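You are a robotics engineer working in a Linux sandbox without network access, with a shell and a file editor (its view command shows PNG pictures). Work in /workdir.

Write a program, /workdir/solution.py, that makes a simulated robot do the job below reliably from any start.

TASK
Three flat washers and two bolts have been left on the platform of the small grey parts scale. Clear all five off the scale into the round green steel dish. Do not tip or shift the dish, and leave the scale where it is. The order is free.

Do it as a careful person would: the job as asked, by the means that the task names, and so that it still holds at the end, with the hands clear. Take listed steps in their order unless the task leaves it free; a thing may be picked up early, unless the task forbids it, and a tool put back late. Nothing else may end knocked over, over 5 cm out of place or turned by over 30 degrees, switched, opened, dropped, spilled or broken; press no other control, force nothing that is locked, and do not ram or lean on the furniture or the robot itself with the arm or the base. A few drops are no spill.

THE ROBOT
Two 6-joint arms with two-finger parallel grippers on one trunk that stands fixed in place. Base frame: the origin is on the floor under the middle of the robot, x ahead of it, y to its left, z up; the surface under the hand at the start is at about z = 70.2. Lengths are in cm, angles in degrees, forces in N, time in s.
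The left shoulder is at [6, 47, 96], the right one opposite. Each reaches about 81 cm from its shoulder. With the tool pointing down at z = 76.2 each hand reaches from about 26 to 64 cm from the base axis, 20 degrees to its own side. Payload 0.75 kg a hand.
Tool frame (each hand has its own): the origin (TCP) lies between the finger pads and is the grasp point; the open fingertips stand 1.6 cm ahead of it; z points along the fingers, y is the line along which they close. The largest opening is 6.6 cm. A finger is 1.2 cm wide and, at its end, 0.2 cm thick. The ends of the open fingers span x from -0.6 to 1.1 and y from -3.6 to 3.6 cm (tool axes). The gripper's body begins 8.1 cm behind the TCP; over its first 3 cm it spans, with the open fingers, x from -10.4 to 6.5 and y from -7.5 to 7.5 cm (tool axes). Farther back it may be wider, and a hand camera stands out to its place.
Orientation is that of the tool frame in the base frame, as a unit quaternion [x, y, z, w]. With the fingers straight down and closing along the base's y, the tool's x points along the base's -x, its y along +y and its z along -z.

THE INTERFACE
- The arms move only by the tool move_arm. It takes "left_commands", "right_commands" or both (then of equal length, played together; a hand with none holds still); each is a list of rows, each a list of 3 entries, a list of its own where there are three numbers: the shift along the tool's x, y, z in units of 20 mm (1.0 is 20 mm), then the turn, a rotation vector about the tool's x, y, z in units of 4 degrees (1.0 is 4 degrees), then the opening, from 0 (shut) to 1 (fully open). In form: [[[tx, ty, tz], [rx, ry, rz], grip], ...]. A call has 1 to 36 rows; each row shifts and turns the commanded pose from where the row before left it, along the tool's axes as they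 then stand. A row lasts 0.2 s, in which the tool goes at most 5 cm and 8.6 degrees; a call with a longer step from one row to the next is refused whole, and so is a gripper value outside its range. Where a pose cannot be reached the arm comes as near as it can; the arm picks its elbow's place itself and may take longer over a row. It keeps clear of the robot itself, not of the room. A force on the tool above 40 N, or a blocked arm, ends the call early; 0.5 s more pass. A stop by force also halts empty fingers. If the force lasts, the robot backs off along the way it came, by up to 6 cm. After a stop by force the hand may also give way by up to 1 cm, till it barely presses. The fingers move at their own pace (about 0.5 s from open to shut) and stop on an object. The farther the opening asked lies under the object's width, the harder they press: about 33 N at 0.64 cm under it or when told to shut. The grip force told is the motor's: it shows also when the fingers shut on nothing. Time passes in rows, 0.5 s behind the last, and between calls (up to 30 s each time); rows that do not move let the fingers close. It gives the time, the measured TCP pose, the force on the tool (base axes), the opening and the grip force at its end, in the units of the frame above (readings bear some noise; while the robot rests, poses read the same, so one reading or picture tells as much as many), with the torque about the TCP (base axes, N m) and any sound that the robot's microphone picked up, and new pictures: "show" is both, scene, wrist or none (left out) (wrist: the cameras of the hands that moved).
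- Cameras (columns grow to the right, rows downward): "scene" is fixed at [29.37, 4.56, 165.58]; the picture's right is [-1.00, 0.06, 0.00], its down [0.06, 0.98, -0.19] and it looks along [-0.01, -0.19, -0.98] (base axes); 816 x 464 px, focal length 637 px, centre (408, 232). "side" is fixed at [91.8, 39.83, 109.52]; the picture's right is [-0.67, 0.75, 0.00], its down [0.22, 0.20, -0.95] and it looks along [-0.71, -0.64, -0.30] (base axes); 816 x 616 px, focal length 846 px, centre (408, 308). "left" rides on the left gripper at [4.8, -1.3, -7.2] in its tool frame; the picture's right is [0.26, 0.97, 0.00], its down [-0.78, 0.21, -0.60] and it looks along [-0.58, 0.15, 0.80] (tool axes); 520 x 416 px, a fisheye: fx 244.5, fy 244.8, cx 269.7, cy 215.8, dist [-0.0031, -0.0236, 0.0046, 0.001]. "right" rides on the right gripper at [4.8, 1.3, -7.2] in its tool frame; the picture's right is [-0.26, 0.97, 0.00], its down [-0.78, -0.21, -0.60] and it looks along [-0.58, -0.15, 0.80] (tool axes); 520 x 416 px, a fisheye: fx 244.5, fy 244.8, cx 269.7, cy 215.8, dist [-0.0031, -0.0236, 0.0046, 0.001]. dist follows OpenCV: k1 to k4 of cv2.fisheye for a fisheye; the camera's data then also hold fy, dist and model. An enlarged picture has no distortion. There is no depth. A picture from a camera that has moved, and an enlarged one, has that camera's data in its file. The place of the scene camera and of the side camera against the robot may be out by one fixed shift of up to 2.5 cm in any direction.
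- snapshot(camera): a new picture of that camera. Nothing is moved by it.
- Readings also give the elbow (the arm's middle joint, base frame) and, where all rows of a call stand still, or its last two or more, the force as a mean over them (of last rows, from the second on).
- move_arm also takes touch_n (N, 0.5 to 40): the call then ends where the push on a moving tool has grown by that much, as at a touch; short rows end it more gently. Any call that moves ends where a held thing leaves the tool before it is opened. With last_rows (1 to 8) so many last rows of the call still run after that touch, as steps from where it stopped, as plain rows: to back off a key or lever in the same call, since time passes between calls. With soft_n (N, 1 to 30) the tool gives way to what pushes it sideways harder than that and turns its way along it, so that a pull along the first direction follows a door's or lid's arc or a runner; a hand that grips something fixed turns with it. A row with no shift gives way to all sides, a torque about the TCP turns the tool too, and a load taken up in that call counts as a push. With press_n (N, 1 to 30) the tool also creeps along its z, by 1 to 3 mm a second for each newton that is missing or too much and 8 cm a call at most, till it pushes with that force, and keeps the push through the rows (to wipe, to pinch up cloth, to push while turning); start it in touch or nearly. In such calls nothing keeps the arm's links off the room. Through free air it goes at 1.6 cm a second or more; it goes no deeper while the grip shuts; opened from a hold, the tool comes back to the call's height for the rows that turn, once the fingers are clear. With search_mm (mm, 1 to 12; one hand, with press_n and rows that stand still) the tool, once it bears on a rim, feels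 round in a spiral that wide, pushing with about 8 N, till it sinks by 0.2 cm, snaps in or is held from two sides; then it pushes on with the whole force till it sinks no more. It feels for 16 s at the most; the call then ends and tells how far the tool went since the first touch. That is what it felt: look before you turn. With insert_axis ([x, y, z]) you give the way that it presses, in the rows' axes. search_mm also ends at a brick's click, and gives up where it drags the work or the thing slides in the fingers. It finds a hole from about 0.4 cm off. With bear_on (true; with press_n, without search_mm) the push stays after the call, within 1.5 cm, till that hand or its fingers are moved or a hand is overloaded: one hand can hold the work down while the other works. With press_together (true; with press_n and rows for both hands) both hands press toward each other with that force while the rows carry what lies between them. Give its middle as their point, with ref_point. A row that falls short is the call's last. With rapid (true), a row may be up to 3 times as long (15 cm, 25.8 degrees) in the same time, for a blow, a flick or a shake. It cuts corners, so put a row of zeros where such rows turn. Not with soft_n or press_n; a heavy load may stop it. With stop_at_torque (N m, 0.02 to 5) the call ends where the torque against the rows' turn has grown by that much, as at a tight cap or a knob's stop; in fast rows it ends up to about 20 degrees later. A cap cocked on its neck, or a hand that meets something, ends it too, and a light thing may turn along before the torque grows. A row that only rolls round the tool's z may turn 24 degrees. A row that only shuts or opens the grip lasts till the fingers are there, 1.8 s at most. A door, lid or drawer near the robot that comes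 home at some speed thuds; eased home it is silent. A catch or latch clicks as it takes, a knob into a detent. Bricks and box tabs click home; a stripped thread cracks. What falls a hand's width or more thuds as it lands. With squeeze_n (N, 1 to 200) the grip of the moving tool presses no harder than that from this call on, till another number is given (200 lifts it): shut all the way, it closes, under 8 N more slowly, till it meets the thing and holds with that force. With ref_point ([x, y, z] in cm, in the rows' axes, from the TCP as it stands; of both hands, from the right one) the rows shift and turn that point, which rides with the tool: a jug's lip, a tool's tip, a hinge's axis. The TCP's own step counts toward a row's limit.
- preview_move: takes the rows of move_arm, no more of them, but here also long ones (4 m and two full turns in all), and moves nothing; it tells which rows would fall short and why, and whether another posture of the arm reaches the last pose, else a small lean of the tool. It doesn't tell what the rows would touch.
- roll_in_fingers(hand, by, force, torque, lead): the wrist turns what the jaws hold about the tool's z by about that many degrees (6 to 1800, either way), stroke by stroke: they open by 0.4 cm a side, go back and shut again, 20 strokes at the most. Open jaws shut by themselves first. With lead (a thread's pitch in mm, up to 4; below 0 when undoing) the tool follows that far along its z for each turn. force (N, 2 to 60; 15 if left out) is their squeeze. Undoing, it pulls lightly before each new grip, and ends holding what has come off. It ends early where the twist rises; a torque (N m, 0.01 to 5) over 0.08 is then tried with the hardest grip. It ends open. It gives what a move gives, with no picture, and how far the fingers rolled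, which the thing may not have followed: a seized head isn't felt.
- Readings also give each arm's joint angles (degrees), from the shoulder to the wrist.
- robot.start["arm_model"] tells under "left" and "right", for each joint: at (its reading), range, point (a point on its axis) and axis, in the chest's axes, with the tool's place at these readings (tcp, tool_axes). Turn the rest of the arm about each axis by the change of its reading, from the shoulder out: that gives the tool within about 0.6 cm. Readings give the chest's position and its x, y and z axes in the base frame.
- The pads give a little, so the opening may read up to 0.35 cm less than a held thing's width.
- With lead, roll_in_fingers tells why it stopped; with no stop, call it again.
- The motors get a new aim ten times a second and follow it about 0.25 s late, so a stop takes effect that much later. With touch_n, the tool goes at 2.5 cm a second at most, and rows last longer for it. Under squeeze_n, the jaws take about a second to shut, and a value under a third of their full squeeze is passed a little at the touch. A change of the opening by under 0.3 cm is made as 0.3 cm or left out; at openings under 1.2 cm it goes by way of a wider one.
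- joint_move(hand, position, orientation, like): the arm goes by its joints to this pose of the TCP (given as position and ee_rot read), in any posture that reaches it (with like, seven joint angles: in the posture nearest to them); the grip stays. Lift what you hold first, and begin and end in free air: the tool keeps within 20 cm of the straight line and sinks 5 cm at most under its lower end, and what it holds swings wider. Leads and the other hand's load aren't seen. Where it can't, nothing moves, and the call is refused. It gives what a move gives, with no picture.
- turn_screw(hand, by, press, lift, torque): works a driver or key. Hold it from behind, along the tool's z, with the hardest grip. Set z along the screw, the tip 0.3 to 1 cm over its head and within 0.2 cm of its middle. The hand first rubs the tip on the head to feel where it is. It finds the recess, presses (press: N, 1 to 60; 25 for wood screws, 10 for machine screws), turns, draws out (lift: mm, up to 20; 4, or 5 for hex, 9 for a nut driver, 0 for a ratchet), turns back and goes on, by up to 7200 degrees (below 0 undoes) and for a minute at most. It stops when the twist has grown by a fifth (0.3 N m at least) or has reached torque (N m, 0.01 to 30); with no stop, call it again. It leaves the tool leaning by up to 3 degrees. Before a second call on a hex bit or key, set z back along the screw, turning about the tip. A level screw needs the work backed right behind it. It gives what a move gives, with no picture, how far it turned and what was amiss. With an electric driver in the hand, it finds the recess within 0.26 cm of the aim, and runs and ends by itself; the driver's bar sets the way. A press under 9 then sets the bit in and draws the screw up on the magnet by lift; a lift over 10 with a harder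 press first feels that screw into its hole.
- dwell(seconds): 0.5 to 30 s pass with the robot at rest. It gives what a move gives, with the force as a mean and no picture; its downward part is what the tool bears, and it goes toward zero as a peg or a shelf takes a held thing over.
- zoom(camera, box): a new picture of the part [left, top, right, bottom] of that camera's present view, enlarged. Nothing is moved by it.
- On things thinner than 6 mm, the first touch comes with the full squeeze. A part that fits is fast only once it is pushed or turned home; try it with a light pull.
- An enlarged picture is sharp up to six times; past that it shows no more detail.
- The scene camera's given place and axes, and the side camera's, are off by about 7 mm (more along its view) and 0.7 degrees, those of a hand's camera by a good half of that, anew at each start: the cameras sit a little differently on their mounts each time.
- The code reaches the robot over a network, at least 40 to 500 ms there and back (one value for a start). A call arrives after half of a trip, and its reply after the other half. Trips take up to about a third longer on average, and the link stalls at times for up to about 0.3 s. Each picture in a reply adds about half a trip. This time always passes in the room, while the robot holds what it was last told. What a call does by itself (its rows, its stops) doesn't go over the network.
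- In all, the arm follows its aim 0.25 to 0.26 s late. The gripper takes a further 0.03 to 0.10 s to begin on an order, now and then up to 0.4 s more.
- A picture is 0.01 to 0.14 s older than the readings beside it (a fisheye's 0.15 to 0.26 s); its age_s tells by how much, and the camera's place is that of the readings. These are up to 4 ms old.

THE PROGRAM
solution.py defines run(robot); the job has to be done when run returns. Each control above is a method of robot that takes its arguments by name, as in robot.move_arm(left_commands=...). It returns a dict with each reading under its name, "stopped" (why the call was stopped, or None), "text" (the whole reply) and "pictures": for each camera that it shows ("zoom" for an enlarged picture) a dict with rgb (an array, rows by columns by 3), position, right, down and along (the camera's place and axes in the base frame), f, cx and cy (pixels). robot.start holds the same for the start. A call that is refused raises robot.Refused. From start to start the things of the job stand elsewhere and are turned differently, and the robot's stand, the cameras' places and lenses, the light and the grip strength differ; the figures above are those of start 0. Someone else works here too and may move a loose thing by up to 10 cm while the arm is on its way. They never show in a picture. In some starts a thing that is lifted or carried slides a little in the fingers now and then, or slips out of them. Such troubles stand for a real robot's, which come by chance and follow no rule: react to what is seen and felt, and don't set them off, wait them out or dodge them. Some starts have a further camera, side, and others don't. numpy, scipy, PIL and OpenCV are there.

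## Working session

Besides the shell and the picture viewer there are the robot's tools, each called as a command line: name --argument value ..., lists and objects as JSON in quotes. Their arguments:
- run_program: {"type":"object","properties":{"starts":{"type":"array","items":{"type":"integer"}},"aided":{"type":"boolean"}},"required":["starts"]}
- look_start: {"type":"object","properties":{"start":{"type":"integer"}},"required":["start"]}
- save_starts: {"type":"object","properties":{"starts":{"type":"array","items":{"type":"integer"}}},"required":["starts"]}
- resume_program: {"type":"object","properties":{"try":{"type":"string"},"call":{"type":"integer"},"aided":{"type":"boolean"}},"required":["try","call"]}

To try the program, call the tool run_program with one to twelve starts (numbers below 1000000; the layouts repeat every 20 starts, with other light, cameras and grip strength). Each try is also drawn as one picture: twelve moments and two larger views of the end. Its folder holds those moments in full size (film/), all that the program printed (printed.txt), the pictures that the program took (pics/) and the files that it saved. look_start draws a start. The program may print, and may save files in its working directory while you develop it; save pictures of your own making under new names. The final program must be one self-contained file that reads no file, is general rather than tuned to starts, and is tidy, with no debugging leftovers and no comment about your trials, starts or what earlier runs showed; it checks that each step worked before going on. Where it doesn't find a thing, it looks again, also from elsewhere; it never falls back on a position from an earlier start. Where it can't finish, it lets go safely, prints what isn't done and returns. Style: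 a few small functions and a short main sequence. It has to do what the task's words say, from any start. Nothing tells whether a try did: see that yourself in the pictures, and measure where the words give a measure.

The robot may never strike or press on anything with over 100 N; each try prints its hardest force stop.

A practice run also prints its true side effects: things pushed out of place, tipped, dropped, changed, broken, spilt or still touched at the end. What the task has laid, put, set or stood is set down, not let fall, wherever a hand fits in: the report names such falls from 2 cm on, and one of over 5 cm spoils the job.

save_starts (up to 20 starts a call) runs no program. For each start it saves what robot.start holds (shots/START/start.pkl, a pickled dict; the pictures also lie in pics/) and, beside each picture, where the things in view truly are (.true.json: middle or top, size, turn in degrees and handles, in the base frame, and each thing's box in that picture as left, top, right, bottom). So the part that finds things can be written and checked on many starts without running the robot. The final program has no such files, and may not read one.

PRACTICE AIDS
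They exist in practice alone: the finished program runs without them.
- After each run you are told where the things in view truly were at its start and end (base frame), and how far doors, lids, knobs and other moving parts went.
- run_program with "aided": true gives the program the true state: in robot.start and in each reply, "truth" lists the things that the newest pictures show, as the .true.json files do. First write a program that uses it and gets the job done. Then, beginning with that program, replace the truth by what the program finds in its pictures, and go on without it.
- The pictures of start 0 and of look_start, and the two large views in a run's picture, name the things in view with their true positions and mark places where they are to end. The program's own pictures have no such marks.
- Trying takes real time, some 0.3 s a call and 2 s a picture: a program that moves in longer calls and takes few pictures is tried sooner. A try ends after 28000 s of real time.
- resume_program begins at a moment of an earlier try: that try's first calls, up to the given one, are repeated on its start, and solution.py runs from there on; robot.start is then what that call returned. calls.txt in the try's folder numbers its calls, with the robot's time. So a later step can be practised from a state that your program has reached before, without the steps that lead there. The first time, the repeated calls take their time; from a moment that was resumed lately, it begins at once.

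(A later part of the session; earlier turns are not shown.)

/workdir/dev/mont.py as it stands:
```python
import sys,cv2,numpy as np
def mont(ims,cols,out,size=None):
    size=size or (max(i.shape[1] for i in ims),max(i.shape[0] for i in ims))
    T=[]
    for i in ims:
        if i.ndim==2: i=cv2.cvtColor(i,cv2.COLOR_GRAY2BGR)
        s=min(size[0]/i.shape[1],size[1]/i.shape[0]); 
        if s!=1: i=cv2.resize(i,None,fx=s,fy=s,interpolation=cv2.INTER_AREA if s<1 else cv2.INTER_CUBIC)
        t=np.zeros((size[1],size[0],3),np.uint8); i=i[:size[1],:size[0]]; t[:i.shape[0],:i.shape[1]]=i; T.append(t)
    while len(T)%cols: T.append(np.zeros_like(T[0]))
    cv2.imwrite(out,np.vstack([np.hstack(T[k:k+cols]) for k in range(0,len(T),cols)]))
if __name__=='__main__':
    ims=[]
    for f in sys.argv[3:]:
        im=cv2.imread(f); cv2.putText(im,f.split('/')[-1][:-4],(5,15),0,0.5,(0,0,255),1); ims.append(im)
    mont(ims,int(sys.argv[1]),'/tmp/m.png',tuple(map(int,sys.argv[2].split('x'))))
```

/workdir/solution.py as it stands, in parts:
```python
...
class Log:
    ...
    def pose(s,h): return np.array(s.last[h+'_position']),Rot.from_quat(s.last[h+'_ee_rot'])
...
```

```bash
mkdir -p /workdir/dev/src; cd /workdir; cat > dev/src/10_head.py <<'E'
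"""Clear three washers and two bolts off the parts scale into the green dish.

The scene camera's picture of the bench serves as a map. Hand pictures are matched against its grain, which
tells where a hand truly is. Lengths are in cm, angles in degrees, places in the frame of that map.
"""
import copy
from dataclasses import dataclass

import cv2
import numpy as np
from scipy import ndimage, optimize
from scipy.spatial.transform import Rotation

BENCH_Z = 70.2
SCALE_Z, SCALE_HALF, SCALE_CORNER = BENCH_Z + 1.8, np.array([8.5, 11.0]), 2.0
BUTTON = np.array([5.5, -8.6])                    # the tare button, in the scale's own axes
DISH_RADIUS, DISH_FLOOR_Z, DISH_RIM_Z = 6.2, BENCH_Z + 0.4, BENCH_Z + 3.6
UP = np.array([0.0, 0.0, 1.0])


E
cat > dev/src/20_view.py <<'E'
# ---------------------------------------------------------------- pictures

def unit(angle):
    return np.stack([np.cos(np.radians(angle)), np.sin(np.radians(angle))], -1)


def turned(xy, angle):
    return np.asarray(xy) @ np.array([unit(angle), unit(angle + 90)])


def at_height(xy, z):
    xy = np.asarray(xy, float)
    return np.concatenate([xy, np.full(xy.shape[:-1] + (1,), z)], -1)


def blur(image, sigma):
    return cv2.GaussianBlur(np.asarray(image, np.float32), (0, 0), sigma)


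def correlate(image, kernel):
    return cv2.filter2D(np.asarray(image, np.float32), -1, kernel.astype(np.float32), borderType=cv2.BORDER_CONSTANT)


class Grid:
    """A square of cells on a level plane, res to the cm; rows run along x, columns along y."""

    def __init__(self, centre, half, res):
        steps = np.arange(-round(half * res), round(half * res) + 1) / res
        self.res = res
        self.xy = np.stack(np.meshgrid(centre[0] + steps, centre[1] + steps, indexing="ij"), -1)

    def peak(self, score):
        return self.xy.reshape(-1, 2)[score.argmax()], float(score.max())


class View:
    """A picture with its camera, pinhole or fisheye."""

    def __init__(self, picture):
        self.rgb = picture["rgb"]
        self.position = np.array(picture["position"], float)
        self.rot = Rotation.from_matrix(np.array([picture["right"], picture["down"], picture["along"]]).T)
        self.focal = np.array([picture["f"], picture.get("fy", picture["f"])])
        self.centre = np.array([picture["cx"], picture["cy"]]) - 0.5
        self.size = np.array(self.rgb.shape[1::-1])
        self.dist = picture.get("dist")

    def placed(self, position, rot):
        view = copy.copy(self)
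        view.position, view.rot = position, rot
        return view

    def stretch(self, angle):
        return 1 + sum(k * np.minimum(angle, 1.4) ** (2 * i + 2) for i, k in enumerate(self.dist))

    def project(self, points):
        local = (points - self.position) @ self.rot.as_matrix()
        side, depth = local[..., :2], local[..., 2:]
        if self.dist is None:
            return side / np.maximum(depth, 1e-3) * self.focal + self.centre
        radius = np.linalg.norm(side, axis=-1, keepdims=True) + 1e-9
        angle = np.arctan2(radius, depth)
        return side / radius * angle * self.stretch(angle) * self.focal + self.centre

    def hit(self, pixels, z):
        """Where the rays of these pixels meet the level plane at height z."""
        side = (pixels - self.centre) / self.focal
        depth = np.ones_like(side[..., :1])
        if self.dist is not None:
            angle = radius = np.linalg.norm(side, axis=-1, keepdims=True) + 1e-9
            for _ in range(8):
                angle = radius / self.stretch(angle)
            side, depth = side / radius * np.sin(angle), np.cos(angle)
        ray = np.concatenate([side, depth], -1) @ self.rot.as_matrix().T
        return self.position[:2] + ray[..., :2] * (z - self.position[2]) / ray[..., 2:]

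    def sample(self, xy, z):
        """The colours at an array of places on the level plane at height z; black outside the picture."""
        pixels = self.project(at_height(xy, z)).astype(np.float32)
        return cv2.remap(self.rgb, pixels, None, cv2.INTER_LINEAR).astype(np.float32)

    def box(self, points):
        """The part of the picture that holds these points."""
        pixels = self.project(points)
        low = np.clip(pixels.min(0), 0, self.size - 40)
        high = np.clip(pixels.max(0), low + 40, self.size)
        return [int(v) for v in (*low, *high)]


def lit(rgb):
    """Which cells show something other than the black robot or the void outside the picture."""
    grey = rgb.mean(-1)
    return grey > 0.42 * np.percentile(grey[grey > 0], 90) if grey.any() else grey > 0


E
cat > dev/src/30_scene.py <<'E'
# ---------------------------------------------------------------- the scale and the dish

def plate_distance(local):
    """Signed distance from the edge of the scale's platform, for places in the scale's own axes."""
    over = np.abs(local) - SCALE_HALF + SCALE_CORNER
    return np.linalg.norm(np.maximum(over, 0), axis=-1) + np.minimum(over.max(-1), 0) - SCALE_CORNER


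@dataclass
class Scale:
    xy: np.ndarray
    yaw: float

    def distance(self, xy):
        return plate_distance(turned(xy - self.xy, -self.yaw))

    def button(self):
        return self.xy + turned(BUTTON, self.yaw)


def spot_scale(view):
    """The scale, roughly: a plate of its size that is greyer than the bench around it."""
    grid, patch = Grid((45, 0), 45, 2), Grid((0, 0), 16, 2)
    rgb = view.sample(grid.xy, SCALE_Z)
    seen = lit(rgb)
    cool = np.log((rgb[..., 2] + 8) / (rgb[..., 0] + 8))
    cool = np.clip((cool - np.median(cool[seen])) / 0.05 - 1, -1, 1) * seen
    found = []
    for yaw in range(0, 180, 4):
        distance = plate_distance(turned(patch.xy, -yaw))
        inside, around = distance < 0, (distance > 0.3) & (distance < 3)
        xy, score = grid.peak(correlate(cool, inside / inside.sum() - around / around.sum()))
        found.append((score, yaw, xy))
    score, yaw, xy = max(found, key=lambda item: item[0])
    note('spot_scale', score)
    return Scale(xy, yaw) if score > 0.7 else None


def fit_scale(view, scale):
    """The scale fitted to its edges, and how much larger it looks than it is."""
    sides = [(normal, along) for normal in (0, 90, 180, 270) for along in np.linspace(-1, 1, 25)]
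    normals = unit(np.array([normal for normal, _ in sides]))
    rim = np.array([unit(n) * SCALE_HALF + along * unit(n + 90) * (SCALE_HALF - SCALE_CORNER) for n, along in sides])
    fit = np.array([*scale.xy, scale.yaw, 1.0])
    for reach, tolerance in ((1.2, 0.2), (0.5, 0.05)):
        offsets = np.arange(-reach, reach, 0.03)
        lines = fit[:2] + turned(rim[:, None] * fit[3] + normals[:, None] * offsets[:, None], fit[2])
        rgb = np.log(view.sample(lines, SCALE_Z - 0.1) + 8)
        step = np.linalg.norm(ndimage.gaussian_filter(rgb, (0.7, 2, 0), order=(0, 1, 0)), axis=-1)
        edge = lines[np.arange(len(lines)), step.argmax(1)]
        fit = optimize.least_squares(lambda x: plate_distance(turned(edge - x[:2], -x[2]) / x[3]), fit,
                                     loss="cauchy", f_scale=tolerance, x_scale=[1, 1, 5, 0.1]).x
    ends = [Scale(fit[:2], fit[2]), Scale(fit[:2], fit[2] + 180)]
    disc = Grid((0, 0), 0.6, 10).xy
    return min(ends, key=lambda end: np.median(view.sample(end.button() + disc, SCALE_Z))), fit[3]


def greenness(rgb):
    red, green, blue = np.moveaxis(np.log(rgb + 8), -1, 0)
    tint = green - 0.75 * red - 0.25 * blue
    return tint - np.median(tint[lit(rgb)])


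def spot_dish(view):
    """The dish, roughly: a green disc of its size."""
    grid = Grid((40, 0), 45, 4)
    rgb = view.sample(grid.xy, (BENCH_Z + DISH_RIM_Z) / 2)
    green = (blur(greenness(rgb), 1) > 0.1) & (rgb.sum(-1) > 0)
    radius = np.linalg.norm(Grid((0, 0), 9, 4).xy, axis=-1)
    inside, around = radius < DISH_RADIUS, (radius > DISH_RADIUS + 0.5) & (radius < 9)
    xy, score = grid.peak(correlate(green, inside / inside.sum() - around / around.sum()))
    note('spot_dish', score)
    return xy if score > 0.5 else None


E
cat > dev/lib.py <<'E'
import glob,os,sys,pickle,json
D=os.path.dirname(os.path.abspath(__file__))
NOTES=[]
def note(*a): NOTES.append(a)
for f in sorted(glob.glob(D+'/src/*.py')): exec(compile(open(f).read(),f,'exec'))
from mont import mont
np.set_printoptions(precision=2,suppress=True,linewidth=200)
def bgr(x): return np.ascontiguousarray(np.clip(x,0,255).astype(np.uint8)[...,::-1])
E
cat > dev/t_scene.py <<'E'
from lib import *
ims=[]
for i in range(60):
    s=pickle.load(open(f'shots/{i}/start.pkl','rb')); T={}
    for c in s['pictures']: T.update({t['name']:t for t in json.load(open(f'shots/{i}/pics/000_{c}.true.json'))['things']})
    v=View(s['pictures']['scene']); NOTES.clear()
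    sc=spot_scale(v); d=spot_dish(v)
    if sc is None or d is None: print(i,'FAIL',NOTES); continue
    f,k=fit_scale(v,sc); S=T['parts scale']
    e=f.xy-S['centre'][:2]
    de=d-f.xy; de=turned(de/k,S['yaw']-f.yaw)+S['centre'][:2]-T['washer dish']['centre'][:2]
    print(i,'%.2f %.2f'%(NOTES[0][1],NOTES[1][1]),e,'%.1f %.3f'%((f.yaw-S['yaw']+180)%360-180,k),de,end=' | ' if i%2==0 else '\n')
E
python3 dev/t_scene.py
```

```text
0 1.64 1.00 [ 1.45 -0.08] -0.0 0.999 [-0.33 -0.12] | 1 1.75 1.00 [-0.55 -0.87] -0.1 0.998 [-0.55  0.54]
2 1.82 1.00 [0.19 0.45] 0.5 1.011 [-0.07  0.6 ] | 3 1.83 1.00 [ 0.47 -0.49] -0.6 1.007 [-0.63  0.05]
4 1.87 1.00 [ 0.79 -0.44] -0.2 1.004 [-0.56  0.43] | 5 1.39 1.00 [-0.32  1.1 ] 0.4 0.996 [-0.46  0.23]
6 1.83 1.00 [ 0.14 -0.42] -0.1 1.007 [0.24 0.38] | 7 1.91 0.86 [-1.04 -1.48] -0.4 0.994 [ 0.28 -0.5 ]
8 1.64 0.97 [1.01 0.91] -0.6 0.997 [0.38 0.11] | 9 1.72 1.00 [-0.26 -0.12] 0.2 1.008 [-0.41 -0.23]
10 1.75 0.98 [-0.88  1.93] -0.2 0.981 [-0.36 -0.44] | 11 1.84 1.00 [ 0.13 -0.01] 0.7 1.003 [-0.06  0.35]
12 1.81 1.00 [-0.03  0.67] -0.7 0.999 [-0.5  -0.22] | 13 1.44 1.00 [0.45 1.75] -0.0 1.012 [-0.44  0.35]
14 1.82 0.96 [ 0.39 -0.98] 0.3 1.009 [-0.51  0.37] | 15 1.85 0.96 [-0.31 -0.69] -0.9 0.996 [ 0.25 -0.09]
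16 1.59 1.00 [ 0.72 -1.  ] -0.6 0.998 [-0.49 -0.1 ] | 17 1.79 0.99 [1.29 0.04] 0.2 1.007 [-0.56  0.05]
18 1.91 1.00 [0.02 0.12] -0.5 0.999 [-0.34  0.31] | 19 1.81 0.88 [ 1.04 -0.07] -0.4 1.013 [ 0.37 -0.17]
20 1.75 1.00 [ 1.32 -0.96] 0.4 1.016 [0.46 0.27] | 21 1.81 0.99 [-1.49 -1.04] -0.0 0.998 [-0.06  0.26]
22 1.67 1.00 [-0.57 -0.04] 0.5 1.002 [-0.06  0.27] | 23 1.79 1.00 [0.14 0.3 ] 0.2 1.019 [-0.34  0.2 ]
24 1.72 1.00 [-0.11  1.17] 0.2 1.006 [-0.32  0.5 ] | 25 1.73 0.93 [0.83 0.29] -0.5 1.006 [-0.67  0.35]
26 1.86 1.00 [-0.54  0.77] 0.7 1.018 [-1.07  0.22] | 27 1.73 0.99 [ 1.12 -0.03] -0.2 1.030 [-0.16  0.34]
28 1.78 0.97 [-1.1  -0.82] -0.8 0.999 [0.26 0.2 ] | 29 1.85 1.00 [-1.2   1.01] 0.7 1.017 [-0.55 -0.06]
30 1.59 0.94 [-0.08 -1.57] -0.9 1.013 [ 0.76 -0.33] | 31 1.76 1.00 [0.1  0.55] 0.7 1.018 [-0.44  0.26]
32 1.51 1.00 [ 1.3  -0.39] 0.2 1.020 [-0.09  0.22] | 33 1.77 1.00 [0.53 0.46] 0.1 1.021 [-0.56  0.27]
34 1.48 0.99 [ 2.09 -0.58] 0.6 1.013 [-0.01  0.09] | 35 1.73 1.00 [ 1.45 -1.53] -0.1 1.019 [ 0.57 -0.05]
36 1.79 1.00 [ 0.25 -1.88] 0.9 1.012 [-0.57 -0.18] | 37 1.78 1.00 [-1.01 -0.4 ] -0.4 1.010 [-0.96 -0.07]
38 1.85 0.98 [ 0.62 -0.41] -0.4 1.010 [0.1  0.02] | 39 1.80 0.99 [-0.88  1.24] -0.1 1.008 [-0.79 -0.1 ]
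40 1.77 1.00 [0.33 0.27] -0.8 1.020 [-0.14  0.33] | 41 1.78 0.88 [ 1.89 -1.73] 0.2 1.013 [-0.49  0.06]
42 1.87 0.79 [ 0.56 -1.04] 0.1 1.010 [-0.88  0.17] | 43 1.79 1.00 [0.29 0.74] 0.7 1.015 [-0.69  0.29]
44 1.85 0.99 [-0.34  1.28] 0.1 1.001 [-0.71  0.14] | 45 1.73 1.00 [ 0.13 -0.52] 0.3 1.027 [-0.38  0.19]
46 1.89 1.00 [-1.11  0.86] 1.4 1.001 [-0.33  0.39] | 47 1.69 1.00 [0.25 0.74] 0.3 1.008 [-0.4  0.4]
48 1.80 0.99 [-0.46  0.31] 0.3 1.000 [-1.06  0.15] | 49 1.76 1.00 [-0.2  0. ] 0.5 0.999 [-0.49 -0.29]
50 1.76 0.99 [-0.37 -0.56] -0.5 1.021 [-0.75 -0.35] | 51 1.69 1.00 [ 0.07 -0.25] 1.0 1.013 [-0.75  0.45]
52 1.55 1.00 [ 0.77 -0.83] 0.6 1.005 [0.1  0.33] | 53 1.79 0.99 [ 1.36 -0.61] -0.5 1.019 [0.38 0.17]
54 1.79 1.00 [-0.83  0.4 ] 1.1 1.002 [-0.79  0.8 ] | 55 1.77 1.00 [ 0.63 -0.43] 0.7 1.010 [0.17 0.72]
56 1.53 1.00 [ 1.16 -0.34] -1.0 1.004 [-0.29 -0.13] | 57 1.42 1.00 [0.28 0.9 ] 0.1 1.000 [0.27 0.12]
58 1.52 0.98 [ 1.06 -1.35] -0.6 1.014 [ 0.22 -0.16] | 59 1.75 1.00 [-1.8  -0.28] -0.4 0.995 [-0.93 -0.18]
```

```bash
cd /workdir; cat > dev/src/40_map.py <<'E'
# ---------------------------------------------------------------- the map of the bench

def grain(view, grid):
    """The bench's fine pattern seen from straight above, and where it is in view."""
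    fine = np.mean([view.sample(grid.xy + 0.35 / grid.res * unit(a), BENCH_Z) for a in (45, 135, 225, 315)], 0)
    shade = np.log(fine.mean(-1) + 8)
    return blur(shade, 0.15 * grid.res) - blur(shade, 0.8 * grid.res), lit(fine)


def summit(score):
    """The place of the highest score to a fraction of a cell, or None if it lies on the border."""
    row, col = np.unravel_index(score.argmax(), score.shape)
    if not (0 < row < len(score) - 1 and 0 < col < len(score) - 1):
        return None
    lines = np.array([score[row - 1:row + 2, col], score[row, col - 1:col + 2]])
    return np.array([row, col]) + lines @ [-1, 0, 1] / (lines @ [-2, 4, -2] + 1e-9)


class BenchMap:
    """The bench's grain as the scene camera saw it, without the scale and the dish."""

    PATCH = 12

    def __init__(self, view, scale, dish):
        self.grid = Grid((42, 0), 42, 6)
        self.grain, seen = grain(view, self.grid)
        self.bare = seen & (scale.distance(self.grid.xy) > 1.2)
        self.bare &= np.linalg.norm(self.grid.xy - dish, axis=-1) > DISH_RADIUS + 1.5

    def match(self, view, reach):
        """Patches of the bench: where this view puts them and where the map has them."""
        pattern, seen = grain(view, self.grid)
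        steep = np.linalg.norm(self.grid.xy - view.position[:2], axis=-1) < 2.4 * (view.position[2] - BENCH_Z)
        half, search = self.PATCH, round(reach * self.grid.res)
        usable = ndimage.minimum_filter(seen & steep & self.bare, 2 * half + 3)
        wide, pairs = half + search, []
        for row in range(wide, len(pattern) - wide, half):
            for col in np.arange(wide, len(pattern) - wide, half):
                if not usable[row, col]:
                    continue
                score = cv2.matchTemplate(self.grain[row - wide:row + wide + 1, col - wide:col + wide + 1],
                                          pattern[row - half:row + half + 1, col - half:col + half + 1],
                                          cv2.TM_CCOEFF_NORMED)
                best = summit(score)
                if best is not None and score.max() > 0.45:
                    pairs.append(self.grid.xy[row, col] + [(0, 0), (best - search) / self.grid.res])
        return np.array(pairs).reshape(-1, 2, 2).swapaxes(0, 1)

    def locate(self, guess, doubt):
        """The view with its camera's true pose, or None; doubt is how far off the guess may be, in cm."""
        def moved(x):
            return guess.placed(guess.position + x[:3], Rotation.from_rotvec(x[3:], degrees=True) * guess.rot)

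        fit, spread = np.zeros(6), doubt * np.array([0.5, 0.5, 0.5, 1, 1, 1])
        for reach in (1.5 * doubt + 1, 1.0, 0.6):
            apparent, true = self.match(moved(fit), reach)
            if len(true) < 20:
                note('locate few', reach, len(true))
                return None
            pixels = moved(fit).project(at_height(apparent, BENCH_Z))
            fit[:2] += np.median(true - apparent, 0)
            fit = optimize.least_squares(
                lambda x: np.r_[(moved(x).hit(pixels, BENCH_Z) - true).ravel() * 7 / reach, x / spread],
                fit, loss="cauchy").x
        good = np.linalg.norm(moved(fit).hit(pixels, BENCH_Z) - true, axis=1) < 0.15
        note('locate', len(good), good.sum(), fit)
        return moved(fit) if good.sum() >= 20 and good.mean() > 0.6 else None


E
cat > dev/src/50_hand.py <<'E'
# ---------------------------------------------------------------- the hands

TIP = np.array([0.0, 0.0, 1.6])                   # between the ends of the fingers, in the tool's axes
TIP_HALF_WIDTH, FULL_OPENING, WRIST_TO_TIP, ARM_LENGTH = 0.6, 6.6, 21.6, 60.6


def posture(heading, lean, roll=0.0):
    """The tool pointing down, its tip swung out by lean along heading and to the side by roll."""
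    heading, lean, roll = np.broadcast_arrays(heading, lean, roll)
    return Rotation.from_euler("ZXY", np.stack([heading, roll, 180 - lean], -1), degrees=True)


class Hand:
    """One arm. Its tip and rot are the true pose: the readings, corrected by what its camera saw last."""

    def __init__(self, robot, side):
        self.robot, self.side = robot, side
        self.shoulder = np.array(robot.start["chest position"]) + robot.start["arm_model"][side]["point"][1]
        self.shift, self.twist, self.doubt = np.zeros(3), Rotation.identity(), 3.0
        self.take(robot.start)
        self.aim, self.opening = (self.read_tip, self.read_rot), FULL_OPENING
        camera = View(robot.start["pictures"][side])
        self.mount_rot = self.read_rot.inv() * camera.rot
        self.mount = self.read_rot.inv().apply(camera.position - self.read_tip)
        self.lens = self.mount                    # where the camera truly sits, from the tip

    def take(self, reply):
        self.read_rot = Rotation.from_quat(reply[f"{self.side}_ee_rot"])
        self.read_tip = np.array(reply[f"{self.side}_position"]) + self.read_rot.apply(TIP)
        self.width = reply[f"{self.side}_grip_width"]

    @property
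    def tip(self):
        return self.read_tip + self.shift

    @property
    def rot(self):
        return self.twist * self.read_rot

    def bearing(self, xy):
        way = np.asarray(xy)[..., :2] - self.shoulder[:2]
        return np.degrees(np.arctan2(way[..., 1], way[..., 0]))

    def reaches(self, tip, rot):
        """Whether the arm gets there short of full stretch and of the shoulder's lower stop."""
        wrist = tip - self.shift - (self.twist.inv() * rot).apply([0, 0, WRIST_TO_TIP]) - self.shoulder
        span = np.linalg.norm(wrist, axis=-1)
        upper_arm = np.degrees(np.arccos(np.minimum(span / ARM_LENGTH, 1)) + np.arcsin(wrist[..., 2] / span))
        return (span < ARM_LENGTH - 1.5) & (upper_arm > 12.5)

    def rows(self, tip, rot, pace):
        """Rows that take the commanded pose straight to this one, at pace cm a row."""
        start, start_rot = self.aim
        turn = (start_rot.inv() * rot).as_rotvec(degrees=True)
        count = int(max(np.linalg.norm(tip - start) / pace, np.linalg.norm(turn) / min(3 * pace, 7))) + 1
        share = np.linspace(0, 1, count + 1)[:, None]
        rots = start_rot * Rotation.from_rotvec(share * turn, degrees=True)
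        steps = rots[:-1].inv().apply(np.diff(start + share * (tip - start) - rots.apply(TIP), axis=0))
        return [[(step / 2).tolist(), (turn / count / 4).tolist(), self.opening / FULL_OPENING] for step in steps]

    def play(self, tip, rot, pace, rest=1):
        """Command this pose, as the readings have it. False if the robot stopped on the way."""
        rows = self.rows(tip, rot, pace) + [[[0, 0, 0], [0, 0, 0], self.opening / FULL_OPENING]] * rest
        for first in range(0, len(rows), 36):
            reply = self.robot.move_arm(**{f"{self.side}_commands": rows[first:first + 36]})
            self.take(reply)
            if reply["stopped"]:
                note('STOPPED', reply["stopped"])
                self.aim = self.read_tip, self.read_rot
                return False
        self.aim = tip, rot
        note('play', self.side[0], 'tip', self.tip, 'lag', self.read_tip - tip, 'w', self.width, 'Fz', reply[f"{self.side}_force"][2])
        return True

    def go(self, tip, rot, pace=3.0):
        """Head for a true pose; friction leaves the tool up to some 2 cm behind."""
        return self.play(tip - self.shift, self.twist.inv() * rot, pace)

    def nudge(self, tip, rot, pace=1.0):
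        """Move the command by as much as the tool still lies from a true pose."""
        turn = self.twist.inv() * rot * self.read_rot.inv()
        return self.play(self.aim[0] + tip - self.tip, turn * self.aim[1], pace)

    def grip(self, opening):
        self.opening = opening
        return self.play(*self.aim, pace=1.0, rest=5)

    def view(self, picture):
        """A picture of this hand's camera, with the pose that the camera truly has."""
        view = View(picture)
        read_rot = view.rot * self.mount_rot.inv()
        tip = view.position - read_rot.apply(self.mount) + self.shift
        return view.placed(tip + (self.twist * read_rot).apply(self.lens), self.twist * view.rot)

    def snapshot(self):
        return self.view(self.robot.snapshot(camera=self.side)["pictures"][self.side])

    def zoom(self, points):
        """An enlarged picture of these points."""
        box = self.view_now().box(points)
        return self.view(self.robot.zoom(camera=self.side, box=box)["pictures"]["zoom"])

    def view_now(self):
        camera = View(self.robot.start["pictures"][self.side])
        return camera.placed(self.tip + self.rot.apply(self.lens), self.rot * self.mount_rot)

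    def find_itself(self, bench):
        """Match a picture against the map and correct the pose by it. True if that worked."""
        guess = self.snapshot()
        true = bench.locate(guess, self.doubt)
        if true is not None:
            def tip_of(view):
                return view.position - (view.rot * self.mount_rot.inv()).apply(self.lens)

            self.shift = self.shift + tip_of(true) - tip_of(guess)
            self.twist = true.rot * guess.rot.inv() * self.twist
            self.doubt = 0.7
            note('found itself', self.side, self.shift, self.twist.as_rotvec(degrees=True))
        return true is not None

    def find_fingertips(self):
        """Measure where the camera sits against the fingertips' near corners. True if both were seen."""
        corners = np.array([[TIP_HALF_WIDTH, side * self.width / 2, 0] for side in (-1, 1)])
        around = np.concatenate([corners + (1.2, -1, 0), corners + (-1.2, 1, 0)])
        view = self.zoom(self.tip + self.rot.apply(around)).placed(self.lens, self.mount_rot)
        seen = []
        for corner in corners:
            grid = Grid(corner, 1.2, 50)
            grey = blur(view.sample(grid.xy, 0).mean(-1), 1)
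            labels, _ = ndimage.label(grey < np.mean(np.percentile(grey, [10, 50])) * 0 + 0.5 * (np.percentile(grey, 5) + np.percentile(grey, 50)))
            finger = labels == np.bincount(labels[labels > 0]).argmax()
            seen.append(grid.peak(np.where(finger, grid.xy @ [1, -0.5 * np.sign(corner[1])], -99))[0])
        depth = self.width / np.linalg.norm(seen[1] - seen[0])
        lens = corners.mean(0) - depth * (at_height(np.mean(seen, 0), 0) - self.lens)
        note('fingertips', self.side, seen, lens - self.mount)
        if np.linalg.norm(lens - self.mount) > 1.3 or abs(seen[1][0] - seen[0][0]) > 0.2:
            return False
        self.lens = lens
        return True


E
cat > dev/rec.py <<'E'
import pickle, time
class Rec:
    def __init__(s,robot):
        s._r=robot; s.start=robot.start; s.Refused=robot.Refused; s.L=[('start',{},robot.start,'')]; s.tag=''; s.last=robot.start
    def __getattr__(s,name):
        def f(**k):
            o=getattr(s._r,name)(**k); s.L.append((name,k,o,s.tag)); s.last=o; return o
        return f
REC=None; NOTES=[]; VIEWS=[]
np.set_printoptions(precision=2,suppress=True,linewidth=200)
def note(*a):
    NOTES.append(f'[{len(REC.L)-1}] '+' '.join(f'{x:.2f}' if isinstance(x,(float,np.floating)) else str(x) for x in a))
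def keep(tag,view,*more):
    VIEWS.append((tag,len(REC.L)-1,dict(view.__dict__),more))
_run=run
def run(robot):
    global REC
    REC=Rec(robot)
    try: _run(REC)
    finally:
        open('notes.txt','w').write('\n'.join(NOTES)+'\n')
        for n,k,o,t in REC.L:
            if n!='start' and 'pictures' in o: o['pictures']={c:{a:b for a,b in p.items() if a!='rgb'} for c,p in o['pictures'].items()}
        pickle.dump((REC.L,VIEWS),open('log.pkl','wb'))
E
cat > dev/p3.py <<'E'
def park(hand):
    hand.opening=FULL_OPENING
    hand.go(np.r_[hand.tip[:2],max(hand.tip[2],97)],hand.rot) if hand.tip[2]>90 else None
    spot=hand.shoulder+[25,0,3]
    hand.go(spot,posture(0,0))
def least_lean(hand,tip,heading,back=0,lo=0):
    for lean in range(lo,42):
        R=posture(heading,lean)
        if hand.reaches(tip-R.apply([0,0,back]),R): break
    return lean
def ring(xy,r,z): return at_height(xy+r*unit(np.arange(0,360,30)),z)
def run(robot):
    T=robot.start['truth']; S=[t for t in T if t['name']=='parts scale'][0]
    hands=[Hand(robot,s) for s in('left','right')]
    for h in hands: park(h)
    v=View(robot.snapshot(camera='scene')['pictures']['scene'])
    scale=spot_scale(v); dish=spot_dish(v)
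    z=View(robot.zoom(camera='scene',box=v.box(ring(scale.xy,15,SCALE_Z)))['pictures']['zoom'])
    scale,k=fit_scale(z,scale); note('k',k)
    pos=np.r_[v.position[:2],SCALE_Z+(v.position[2]-SCALE_Z)/k]
    v=v.placed(pos,v.rot); z=z.placed(pos,z.rot)
    scale=Scale(pos[:2]+(scale.xy-pos[:2])/k,scale.yaw); dish=spot_dish(v)
    def tomap(p): return scale.xy+turned(np.array(p[:2])-S['centre'][:2],scale.yaw-S['yaw'])
    def truth(): return [(t['name'],tomap(t['centre']),t['centre'][2],t.get('yaw',0)+scale.yaw-S['yaw']) for t in robot.last['truth']]
    keep('scene',v,scale.xy,scale.yaw,truth()); keep('scenezoom',z,truth())
    keep('dishzoom',View(robot.zoom(camera='scene',box=v.box(ring(dish,9,SCALE_Z)))['pictures']['zoom']).placed(pos,v.rot),truth())
    dish=tomap([t for t in T if t['name']=='washer dish'][0]['centre'])
    bench=BenchMap(v,scale,dish)
    todo=[t for t in truth() if t[0]=='washer'][:2]+[t for t in truth() if t[0]=='bolt'][:1]
    cur=None
    for name,xy,_,yaw in todo:
        def cost(h):
            hd=h.bearing(xy)
            if name=='bolt': hd=hd+(yaw-hd+90)%180-90
            return least_lean(h,at_height(xy,SCALE_Z),hd),hd
        h=min(hands,key=lambda h:cost(h)[0])
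        if h is not cur:
            if cur: cur.go(cur.tip*[1,1,0]+[3,0,92],cur.rot); park(cur)
            cur=h
            c=at_height(scale.xy,SCALE_Z); R=posture(h.bearing(c),least_lean(h,c,h.bearing(c),20,15))
            h.opening=5.0
            h.go(c-R.apply([0,0,20]),R)
            h.find_fingertips(); h.find_itself(bench)
            vv=h.zoom(ring(scale.xy,13,SCALE_Z)); keep('overview',vv,truth())
        lean,hd=cost(h); R=posture(hd,lean); note('TARGET',name,h.side,xy,hd,lean)
        low=TIP_HALF_WIDTH*np.sin(np.radians(lean))
        h.opening=3.8
        for hgt in (8,3.5,1.0):
            tip=at_height(xy+(0.45*min(lean/15,1)*unit(hd) if name=='washer' else 0),SCALE_Z+low+hgt)
            (h.go if hgt>3 else h.nudge)(tip,R)
            if hgt>5: h.find_itself(bench)
            vv=h.zoom(ring(xy,4.5,SCALE_Z)); keep(f'{name}{hgt}',vv,truth())
            xy=min([t for t in truth() if t[0]==name],key=lambda t:np.linalg.norm(t[1]-xy))[1]
        tip=at_height(xy+(0.45*min(lean/15,1)*unit(hd) if name=='washer' else 0),SCALE_Z+low)
        if np.linalg.norm(tip[:2]-h.tip[:2])>1: h.go(tip+3*UP,R); h.nudge(tip+UP,R)
        h.nudge(tip,R)
        for _ in range(4):
            z0=h.tip[2]; h.play(h.aim[0]-0.4*UP,h.aim[1],1)
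            if z0-h.tip[2]<0.1: break
        note('touch',h.tip-tip,(h.rot*R.inv()).as_rotvec(degrees=True))
        vv=h.zoom(ring(xy,4.5,SCALE_Z)); keep(f'{name}0',vv,truth())
        h.grip(0)
        keep('closed',h.zoom(ring(xy,3,SCALE_Z)))
        h.go(tip+5*UP,R,1.0); note('LIFTED',name,h.width)
        keep('lifted',h.snapshot())
        h.go(at_height(dish+[6,0],77.5),R,2); 
        for dh in (0,30,60):
            Rd=posture(h.bearing(dish)+dh*(1 if h.side=='right' else -1),lean)
            o=robot.preview_move(**{h.side+'_commands':h.rows(at_height(dish,71)-h.shift,h.twist.inv()*Rd,3)})
            note('preview',dh,lean,dish,{k:v for k,v in o.items() if k not in('truth','pictures')})
        Rd=posture(h.bearing(dish),least_lean(h,at_height(dish,71),h.bearing(dish)))
        h.go(at_height(dish,76),Rd,2); h.find_itself(bench); keep('overdish',h.snapshot(),truth())
        h.go(at_height(dish,72),Rd,1); h.nudge(at_height(dish,71.4),Rd)
        h.grip(h.width+1.0)
        h.go(at_height(dish,81),Rd,1.5); keep('indish',h.zoom(ring(dish,7,72)),truth())
    cur.go(cur.tip*[1,1,0]+[3,0,92],cur.rot); park(cur)
    keep('dishzoom2',View(robot.zoom(camera='scene',box=v.box(ring(dish,9,SCALE_Z)))['pictures']['zoom']).placed(pos,v.rot),truth())
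E
cat dev/src/*.py dev/p3.py dev/rec.py > solution.py
cat > dev/t_reg.py <<'E'
from lib import *
L=pickle.load(open('runs/003_start19/log.pkl','rb'))
class R: start=L[0][2]
hs={s:Hand(R,s) for s in('left','right')}
print(posture(30,20,10).apply([[0,0,1],[0,1,0]]))
import time
for n,k,o in L:
    if n=='snapshot:park': v=View(o['pictures']['scene']); b=BenchMap(v,spot_scale(v),spot_dish(v))
    for s,h in hs.items():
        if n.startswith('move') and s in o.get('pictures',{}) and s=='right':
            NOTES.clear(); h.take(o); h.snapshot=lambda:h.view(o['pictures'][s]); t=time.time(); h.find_itself(b); print(n,NOTES,'%.1f'%(time.time()-t))
E
python3 dev/t_reg.py | sed 's/array//g; s/np.int64//g'
```

```text
[[ 0.21  0.31 -0.93]
 [-0.49  0.85  0.17]]
move_arm:rshut [('locate', 348, (336), ([ 0.44,  0.12,  0.78,  1.12, -3.58,  5.01])), ('found itself', 'right', ([0.44, 0.73, 1.21]), ([ 1.12, -3.58,  5.01]))] 0.9
move_arm:rh14 [('locate', 306, (282), ([ 0.12,  0.13, -0.22, -0.13,  0.22,  0.2 ])), ('found itself', 'right', ([0.51, 0.86, 0.96]), ([ 1.01, -3.35,  5.21]))] 0.9
move_arm:rh9 [('locate', 209, (186), ([ 0.01,  0.05, -0.07,  0.  , -0.02,  0.07])), ('found itself', 'right', ([0.52, 0.92, 0.89]), ([ 1.01, -3.37,  5.28]))] 0.7
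move_arm:rh5 [('locate', 101, (96), ([-0.02,  0.03, -0.05,  0.04, -0.  ,  0.04])), ('found itself', 'right', ([0.5 , 0.96, 0.84]), ([ 1.05, -3.38,  5.32]))] 0.6
move_arm:rh2.5 [('locate', 43, (43), ([-0.01,  0.02, -0.05,  0.07,  0.06,  0.03])), ('found itself', 'right', ([0.48, 0.99, 0.79]), ([ 1.13, -3.32,  5.35]))] 0.6
move_arm:rh1.2 [('locate', 20, (20), ([-0.01,  0.01, -0.07, -0.06,  0.02,  0.03])), ('found itself', 'right', ([0.46, 1.  , 0.71]), ([ 1.07, -3.3 ,  5.38]))] 0.5
move_arm:ru5 [('locate', 38, (37), ([ 0.12, -0.04,  0.05,  0.09,  0.2 ,  0.06])), ('found itself', 'right', ([0.55, 0.97, 0.75]), ([ 1.17, -3.11,  5.44]))] 0.6
move_arm:ru9 [('locate', 112, (102), ([-0.03, -0.03,  0.06, -0.03, -0.06, -0.08])), ('found itself', 'right', ([0.53, 0.93, 0.81]), ([ 1.14, -3.16,  5.36]))] 0.7
move_arm:rr-40 [('locate', 92, (89), ([-0.07, -0.02,  0.04,  0.03,  0.03,  0.03])), ('found itself', 'right', ([0.45, 0.91, 0.85]), ([ 1.16, -3.13,  5.39]))] 0.6
move_arm:rr40 [('locate', 129, (123), ([ 0.13,  0.05, -0.03, -0.22, -0.08, -0.05])), ('found itself', 'right', ([0.59, 0.93, 0.82]), ([ 0.94, -3.2 ,  5.34]))] 0.7
move_arm:rx-8 [('locate', 141, (129), ([-0.09, -0.18, -0.14,  0.54, -0.58, -0.4 ])), ('found itself', 'right', ([0.61, 0.78, 0.78]), ([ 1.45, -3.81,  4.94]))] 0.8
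move_arm:rx8 [('locate', 145, (128), ([-0.03,  0.27,  0.27, -0.83,  1.27,  0.7 ])), ('found itself', 'right', ([0.38, 1.03, 0.85]), ([ 0.69, -2.49,  5.64]))] 0.7
move_arm:rx0 [('locate', 147, (125), ([ 0.05, -0.14, -0.12,  0.47, -0.69, -0.26])), ('found itself', 'right', ([0.54, 0.92, 0.84]), ([ 1.12, -3.21,  5.38]))] 0.7
move_arm:rdish12 [('locate', 112, (111), ([-0.29,  0.12, -0.09,  1.42,  1.98,  0.32])), ('found itself', 'right', ([-0.08,  1.27,  0.76]), ([ 2.65, -1.29,  5.64]))] 1.0
move_arm:rdish6 [('locate', 33, (33), ([-0.05,  0.03, -0.06, -0.09, -0.04,  0.11])), ('found itself', 'right', ([-0.13,  1.3 ,  0.7 ]), ([ 2.55, -1.32,  5.75]))] 0.6
```

run_program --starts '[14,19,2]' --aided true

```text
start 14: the program ran to its end; ended at 97 s after 93 calls; force stops 0; side effects: none; picture: runs/006_start14/film.png
truly, at the start (base frame, cm): bolt middle [61.6, 5.6, 72.9], turned -37.0 degrees; washer dish middle [25.2, 14.4, 72.0], turned 139.0 degrees; bolt middle [56.8, -0.8, 72.9], turned -37.0 degrees; washer middle [56.6, 10.6, 72.1], turned -127.0 degrees; washer middle [53.6, 6.6, 72.1], turned -127.0 degrees; washer middle [50.6, 2.6, 72.1], turned -127.0 degrees; parts scale middle [56.4, 2.0, 71.1], turned -37.0 degrees; fuel bottle cap middle [60.0, -30.0, 88.6], turned -90.0 degrees; spark plugs carton middle [56.5, 27.5, 72.9], turned -99.0 degrees; parts scale tare button middle [55.7, -8.2, 72.1], slid to -0.0 (shut 0.0, open 0.2); right tool box latch middle [56.8, 43.8, 76.4], turned to 0.0 degrees (shut 0.0, open 60.0); fuel bottle middle [60.0, -30.0, 79.7], turned -90.0 degrees
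truly, at the end (base frame, cm): bolt middle [25.3, 13.9, 71.5], turned -61.0 degrees; washer dish middle [25.2, 14.4, 72.0], turned 139.0 degrees; bolt middle [56.9, -0.8, 72.9], turned -37.0 degrees; washer middle [57.0, 10.0, 72.1], turned -124.0 degrees; washer middle [52.8, 6.9, 72.1], turned -116.0 degrees; washer middle [50.7, 2.6, 72.1], turned -127.0 degrees; parts scale middle [56.5, 2.0, 71.1], turned -37.0 degrees; crimper anvil middle [51.8, 69.4, 81.9], slid to -0.0 (shut 0.0, open 1.1); fuel bottle cap middle [60.0, -30.0, 88.6], turned -90.0 degrees; right tool box latch middle [56.8, 43.8, 76.4], turned to 0.0 degrees (shut 0.0, open 60.0); rubber mallet middle [39.4, 65.3, 73.2], turned -126.0 degrees; crimper jaws middle [48.3, 68.9, 72.8], turned to -0.0 degrees (shut 0.0, open 6.0); hose clips carton middle [56.5, -60.5, 73.7], turned -76.0 degrees; fuel bottle middle [60.0, -30.0, 79.7], turned -90.0 degrees; funnel middle [62.0, -44.0, 75.2], turned -90.0 degrees; left tool box latch middle [56.0, 71.8, 76.4], turned to 0.0 degrees (shut 0.0, open 60.0)
truly, parts that move: parts scale tare button slides from 0 (shut) to 2 (open) mm: -0 at the start, -0 to -0 on the way, -0 at the end; right tool box latch turns from 0 (shut) to 60 (open) degrees: 0 at the start, 0 to 0 on the way, 0 at the end; crimper anvil slides from 0 (shut) to 11 (open) mm: -0 at the start, -0 to -0 on the way, -0 at the end; crimper jaws turns from 0 (shut) to 6 (open) degrees: -0 at the start, -0 to -0 on the way, -0 at the end; left tool box latch turns from 0 (shut) to 60 (open) degrees: 0 at the start, 0 to 0 on the way, 0 at the end

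start 19: the program ran to its end; ended at 136 s after 95 calls; force stops 0; side effects: none; picture: runs/006_start19/film.png
truly, at the start (base frame, cm): bolt middle [50.5, -3.3, 72.9], turned -72.0 degrees; washer dish middle [22.6, -0.7, 72.0], turned 178.0 degrees; bolt middle [42.9, -5.7, 72.9], turned -72.0 degrees; washer middle [49.4, 3.7, 72.1], turned -162.0 degrees; washer middle [44.6, 2.2, 72.1], turned -162.0 degrees; washer middle [39.8, 0.7, 72.1], turned -162.0 degrees; parts scale middle [44.2, -3.2, 71.1], turned -72.0 degrees; fuel bottle cap middle [55.0, -30.0, 88.6], turned -90.0 degrees; parts scale tare button middle [37.7, -11.0, 72.1], slid to -0.0 (shut 0.0, open 0.2); fuel bottle middle [55.0, -30.0, 79.7], turned -90.0 degrees; spark plugs carton middle [51.5, 27.5, 72.9], turned -99.0 degrees; right tool box latch middle [51.8, 43.8, 76.4], turned to 0.0 degrees (shut 0.0, open 60.0); funnel middle [57.0, -44.0, 75.2], turned -90.0 degrees
truly, at the end (base frame, cm): bolt middle [21.4, -1.0, 71.3], turned -64.0 degrees; washer dish middle [22.6, -0.7, 72.0], turned 178.0 degrees; bolt middle [42.9, -5.8, 72.9], turned -73.0 degrees; washer middle [51.9, 2.9, 72.1], turned -130.0 degrees; washer middle [49.6, 1.8, 72.1], turned 50.0 degrees; washer middle [39.8, 0.6, 72.1], turned -162.0 degrees; parts scale middle [44.2, -3.2, 71.1], turned -72.0 degrees; fuel bottle cap middle [55.0, -30.0, 88.6], turned -90.0 degrees; hose clips carton middle [51.5, -60.5, 73.7], turned -76.0 degrees; crimper anvil middle [46.8, 69.4, 81.9], slid to -0.0 (shut 0.0, open 1.1); fuel bottle middle [55.0, -30.0, 79.7], turned -90.0 degrees; right tool box latch middle [51.8, 43.8, 76.4], turned to 0.0 degrees (shut 0.0, open 60.0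); funnel middle [57.0, -44.0, 75.2], turned -90.0 degrees; rubber mallet middle [34.4, 65.3, 73.2], turned -126.0 degrees; crimper jaws middle [43.3, 68.9, 72.8], turned to -0.0 degrees (shut 0.0, open 6.0); left tool box latch middle [51.0, 71.8, 76.4], turned to 0.0 degrees (shut 0.0, open 60.0)
truly, parts that move: parts scale tare button slides from 0 (shut) to 2 (open) mm: -0 at the start, -0 to -0 on the way, -0 at the end; right tool box latch turns from 0 (shut) to 60 (open) degrees: 0 at the start, 0 to 0 on the way, 0 at the end; crimper anvil slides from 0 (shut) to 11 (open) mm: -0 at the start, -0 to -0 on the way, -0 at the end; crimper jaws turns from 0 (shut) to 6 (open) degrees: -0 at the start, -0 to -0 on the way, -0 at the end; left tool box latch turns from 0 (shut) to 60 (open) degrees: 0 at the start, 0 to 0 on the way, 0 at the end

start 2: the program ran to its end; ended at 116 s after 94 calls; force stops 0; side effects: none; picture: runs/006_start2/film.png
truly, at the start (base frame, cm): bolt middle [51.5, -9.7, 72.9], turned 10.0 degrees; washer dish middle [26.1, 4.7, 72.0], turned 78.0 degrees; bolt middle [52.9, -17.6, 72.9], turned 10.0 degrees; washer middle [44.5, -10.0, 72.1], turned -80.0 degrees; washer middle [45.3, -14.9, 72.1], turned -80.0 degrees; washer middle [46.2, -19.8, 72.1], turned -80.0 degrees; parts scale middle [50.6, -16.0, 71.1], turned 10.0 degrees; fuel bottle cap middle [60.0, -40.0, 88.6], turned -90.0 degrees; fuel bottle middle [60.0, -40.0, 79.7], turned -90.0 degrees; spark plugs carton middle [56.5, 17.5, 72.9], turned -99.0 degrees; parts scale tare button middle [57.5, -23.5, 72.1], slid to -0.0 (shut 0.0, open 0.2); right tool box latch middle [56.8, 33.8, 76.4], turned to 0.0 degrees (shut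 0.0, open 60.0); funnel middle [62.0, -54.0, 75.2], turned -90.0 degrees
truly, at the end (base frame, cm): bolt middle [25.9, 4.8, 71.8], turned 69.0 degrees; washer dish middle [26.1, 4.7, 72.0], turned 78.0 degrees; bolt middle [52.9, -17.6, 72.9], turned 10.0 degrees; washer middle [26.6, 4.5, 70.7], turned -56.0 degrees; washer middle [26.7, 4.7, 71.0], turned -50.0 degrees; washer middle [46.2, -19.8, 72.1], turned -80.0 degrees; parts scale middle [50.6, -16.0, 71.1], turned 10.0 degrees; crimper anvil middle [51.8, 59.4, 81.9], slid to -0.0 (shut 0.0, open 1.1); fuel bottle cap middle [60.0, -40.0, 88.6], turned -90.0 degrees; rubber mallet middle [39.4, 55.3, 73.2], turned -126.0 degrees; crimper jaws middle [48.3, 58.9, 72.8], turned to -0.0 degrees (shut 0.0, open 6.0); fuel bottle middle [60.0, -40.0, 79.7], turned -90.0 degrees; left tool box latch middle [56.0, 61.8, 76.4], turned to 0.0 degrees (shut 0.0, open 60.0); right tool box latch middle [56.8, 33.8, 76.4], turned to 0.0 degrees (shut 0.0, open 60.0); corner bead crimper middle [49.5, 73.4, 74.6], turned -82.0 degrees; funnel middle [62.0, -54.0, 75.2], turned -90.0 degrees
truly, parts that move: parts scale tare button slides from 0 (shut) to 2 (open) mm: -0 at the start, -0 to -0 on the way, -0 at the end; right tool box latch turns from 0 (shut) to 60 (open) degrees: 0 at the start, 0 to 0 on the way, 0 at the end; crimper anvil slides from 0 (shut) to 11 (open) mm: -0 at the start, -0 to -0 on the way, -0 at the end; crimper jaws turns from 0 (shut) to 6 (open) degrees: -0 at the start, -0 to -0 on the way, -0 at the end; left tool box latch turns from 0 (shut) to 60 (open) degrees: 0 at the start, 0 to 0 on the way, 0 at the end; tool box lid turns from 0 (shut) to 100 (open) degrees: -0 at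 the start, -0 to -0 on the way, -0 at the end
```

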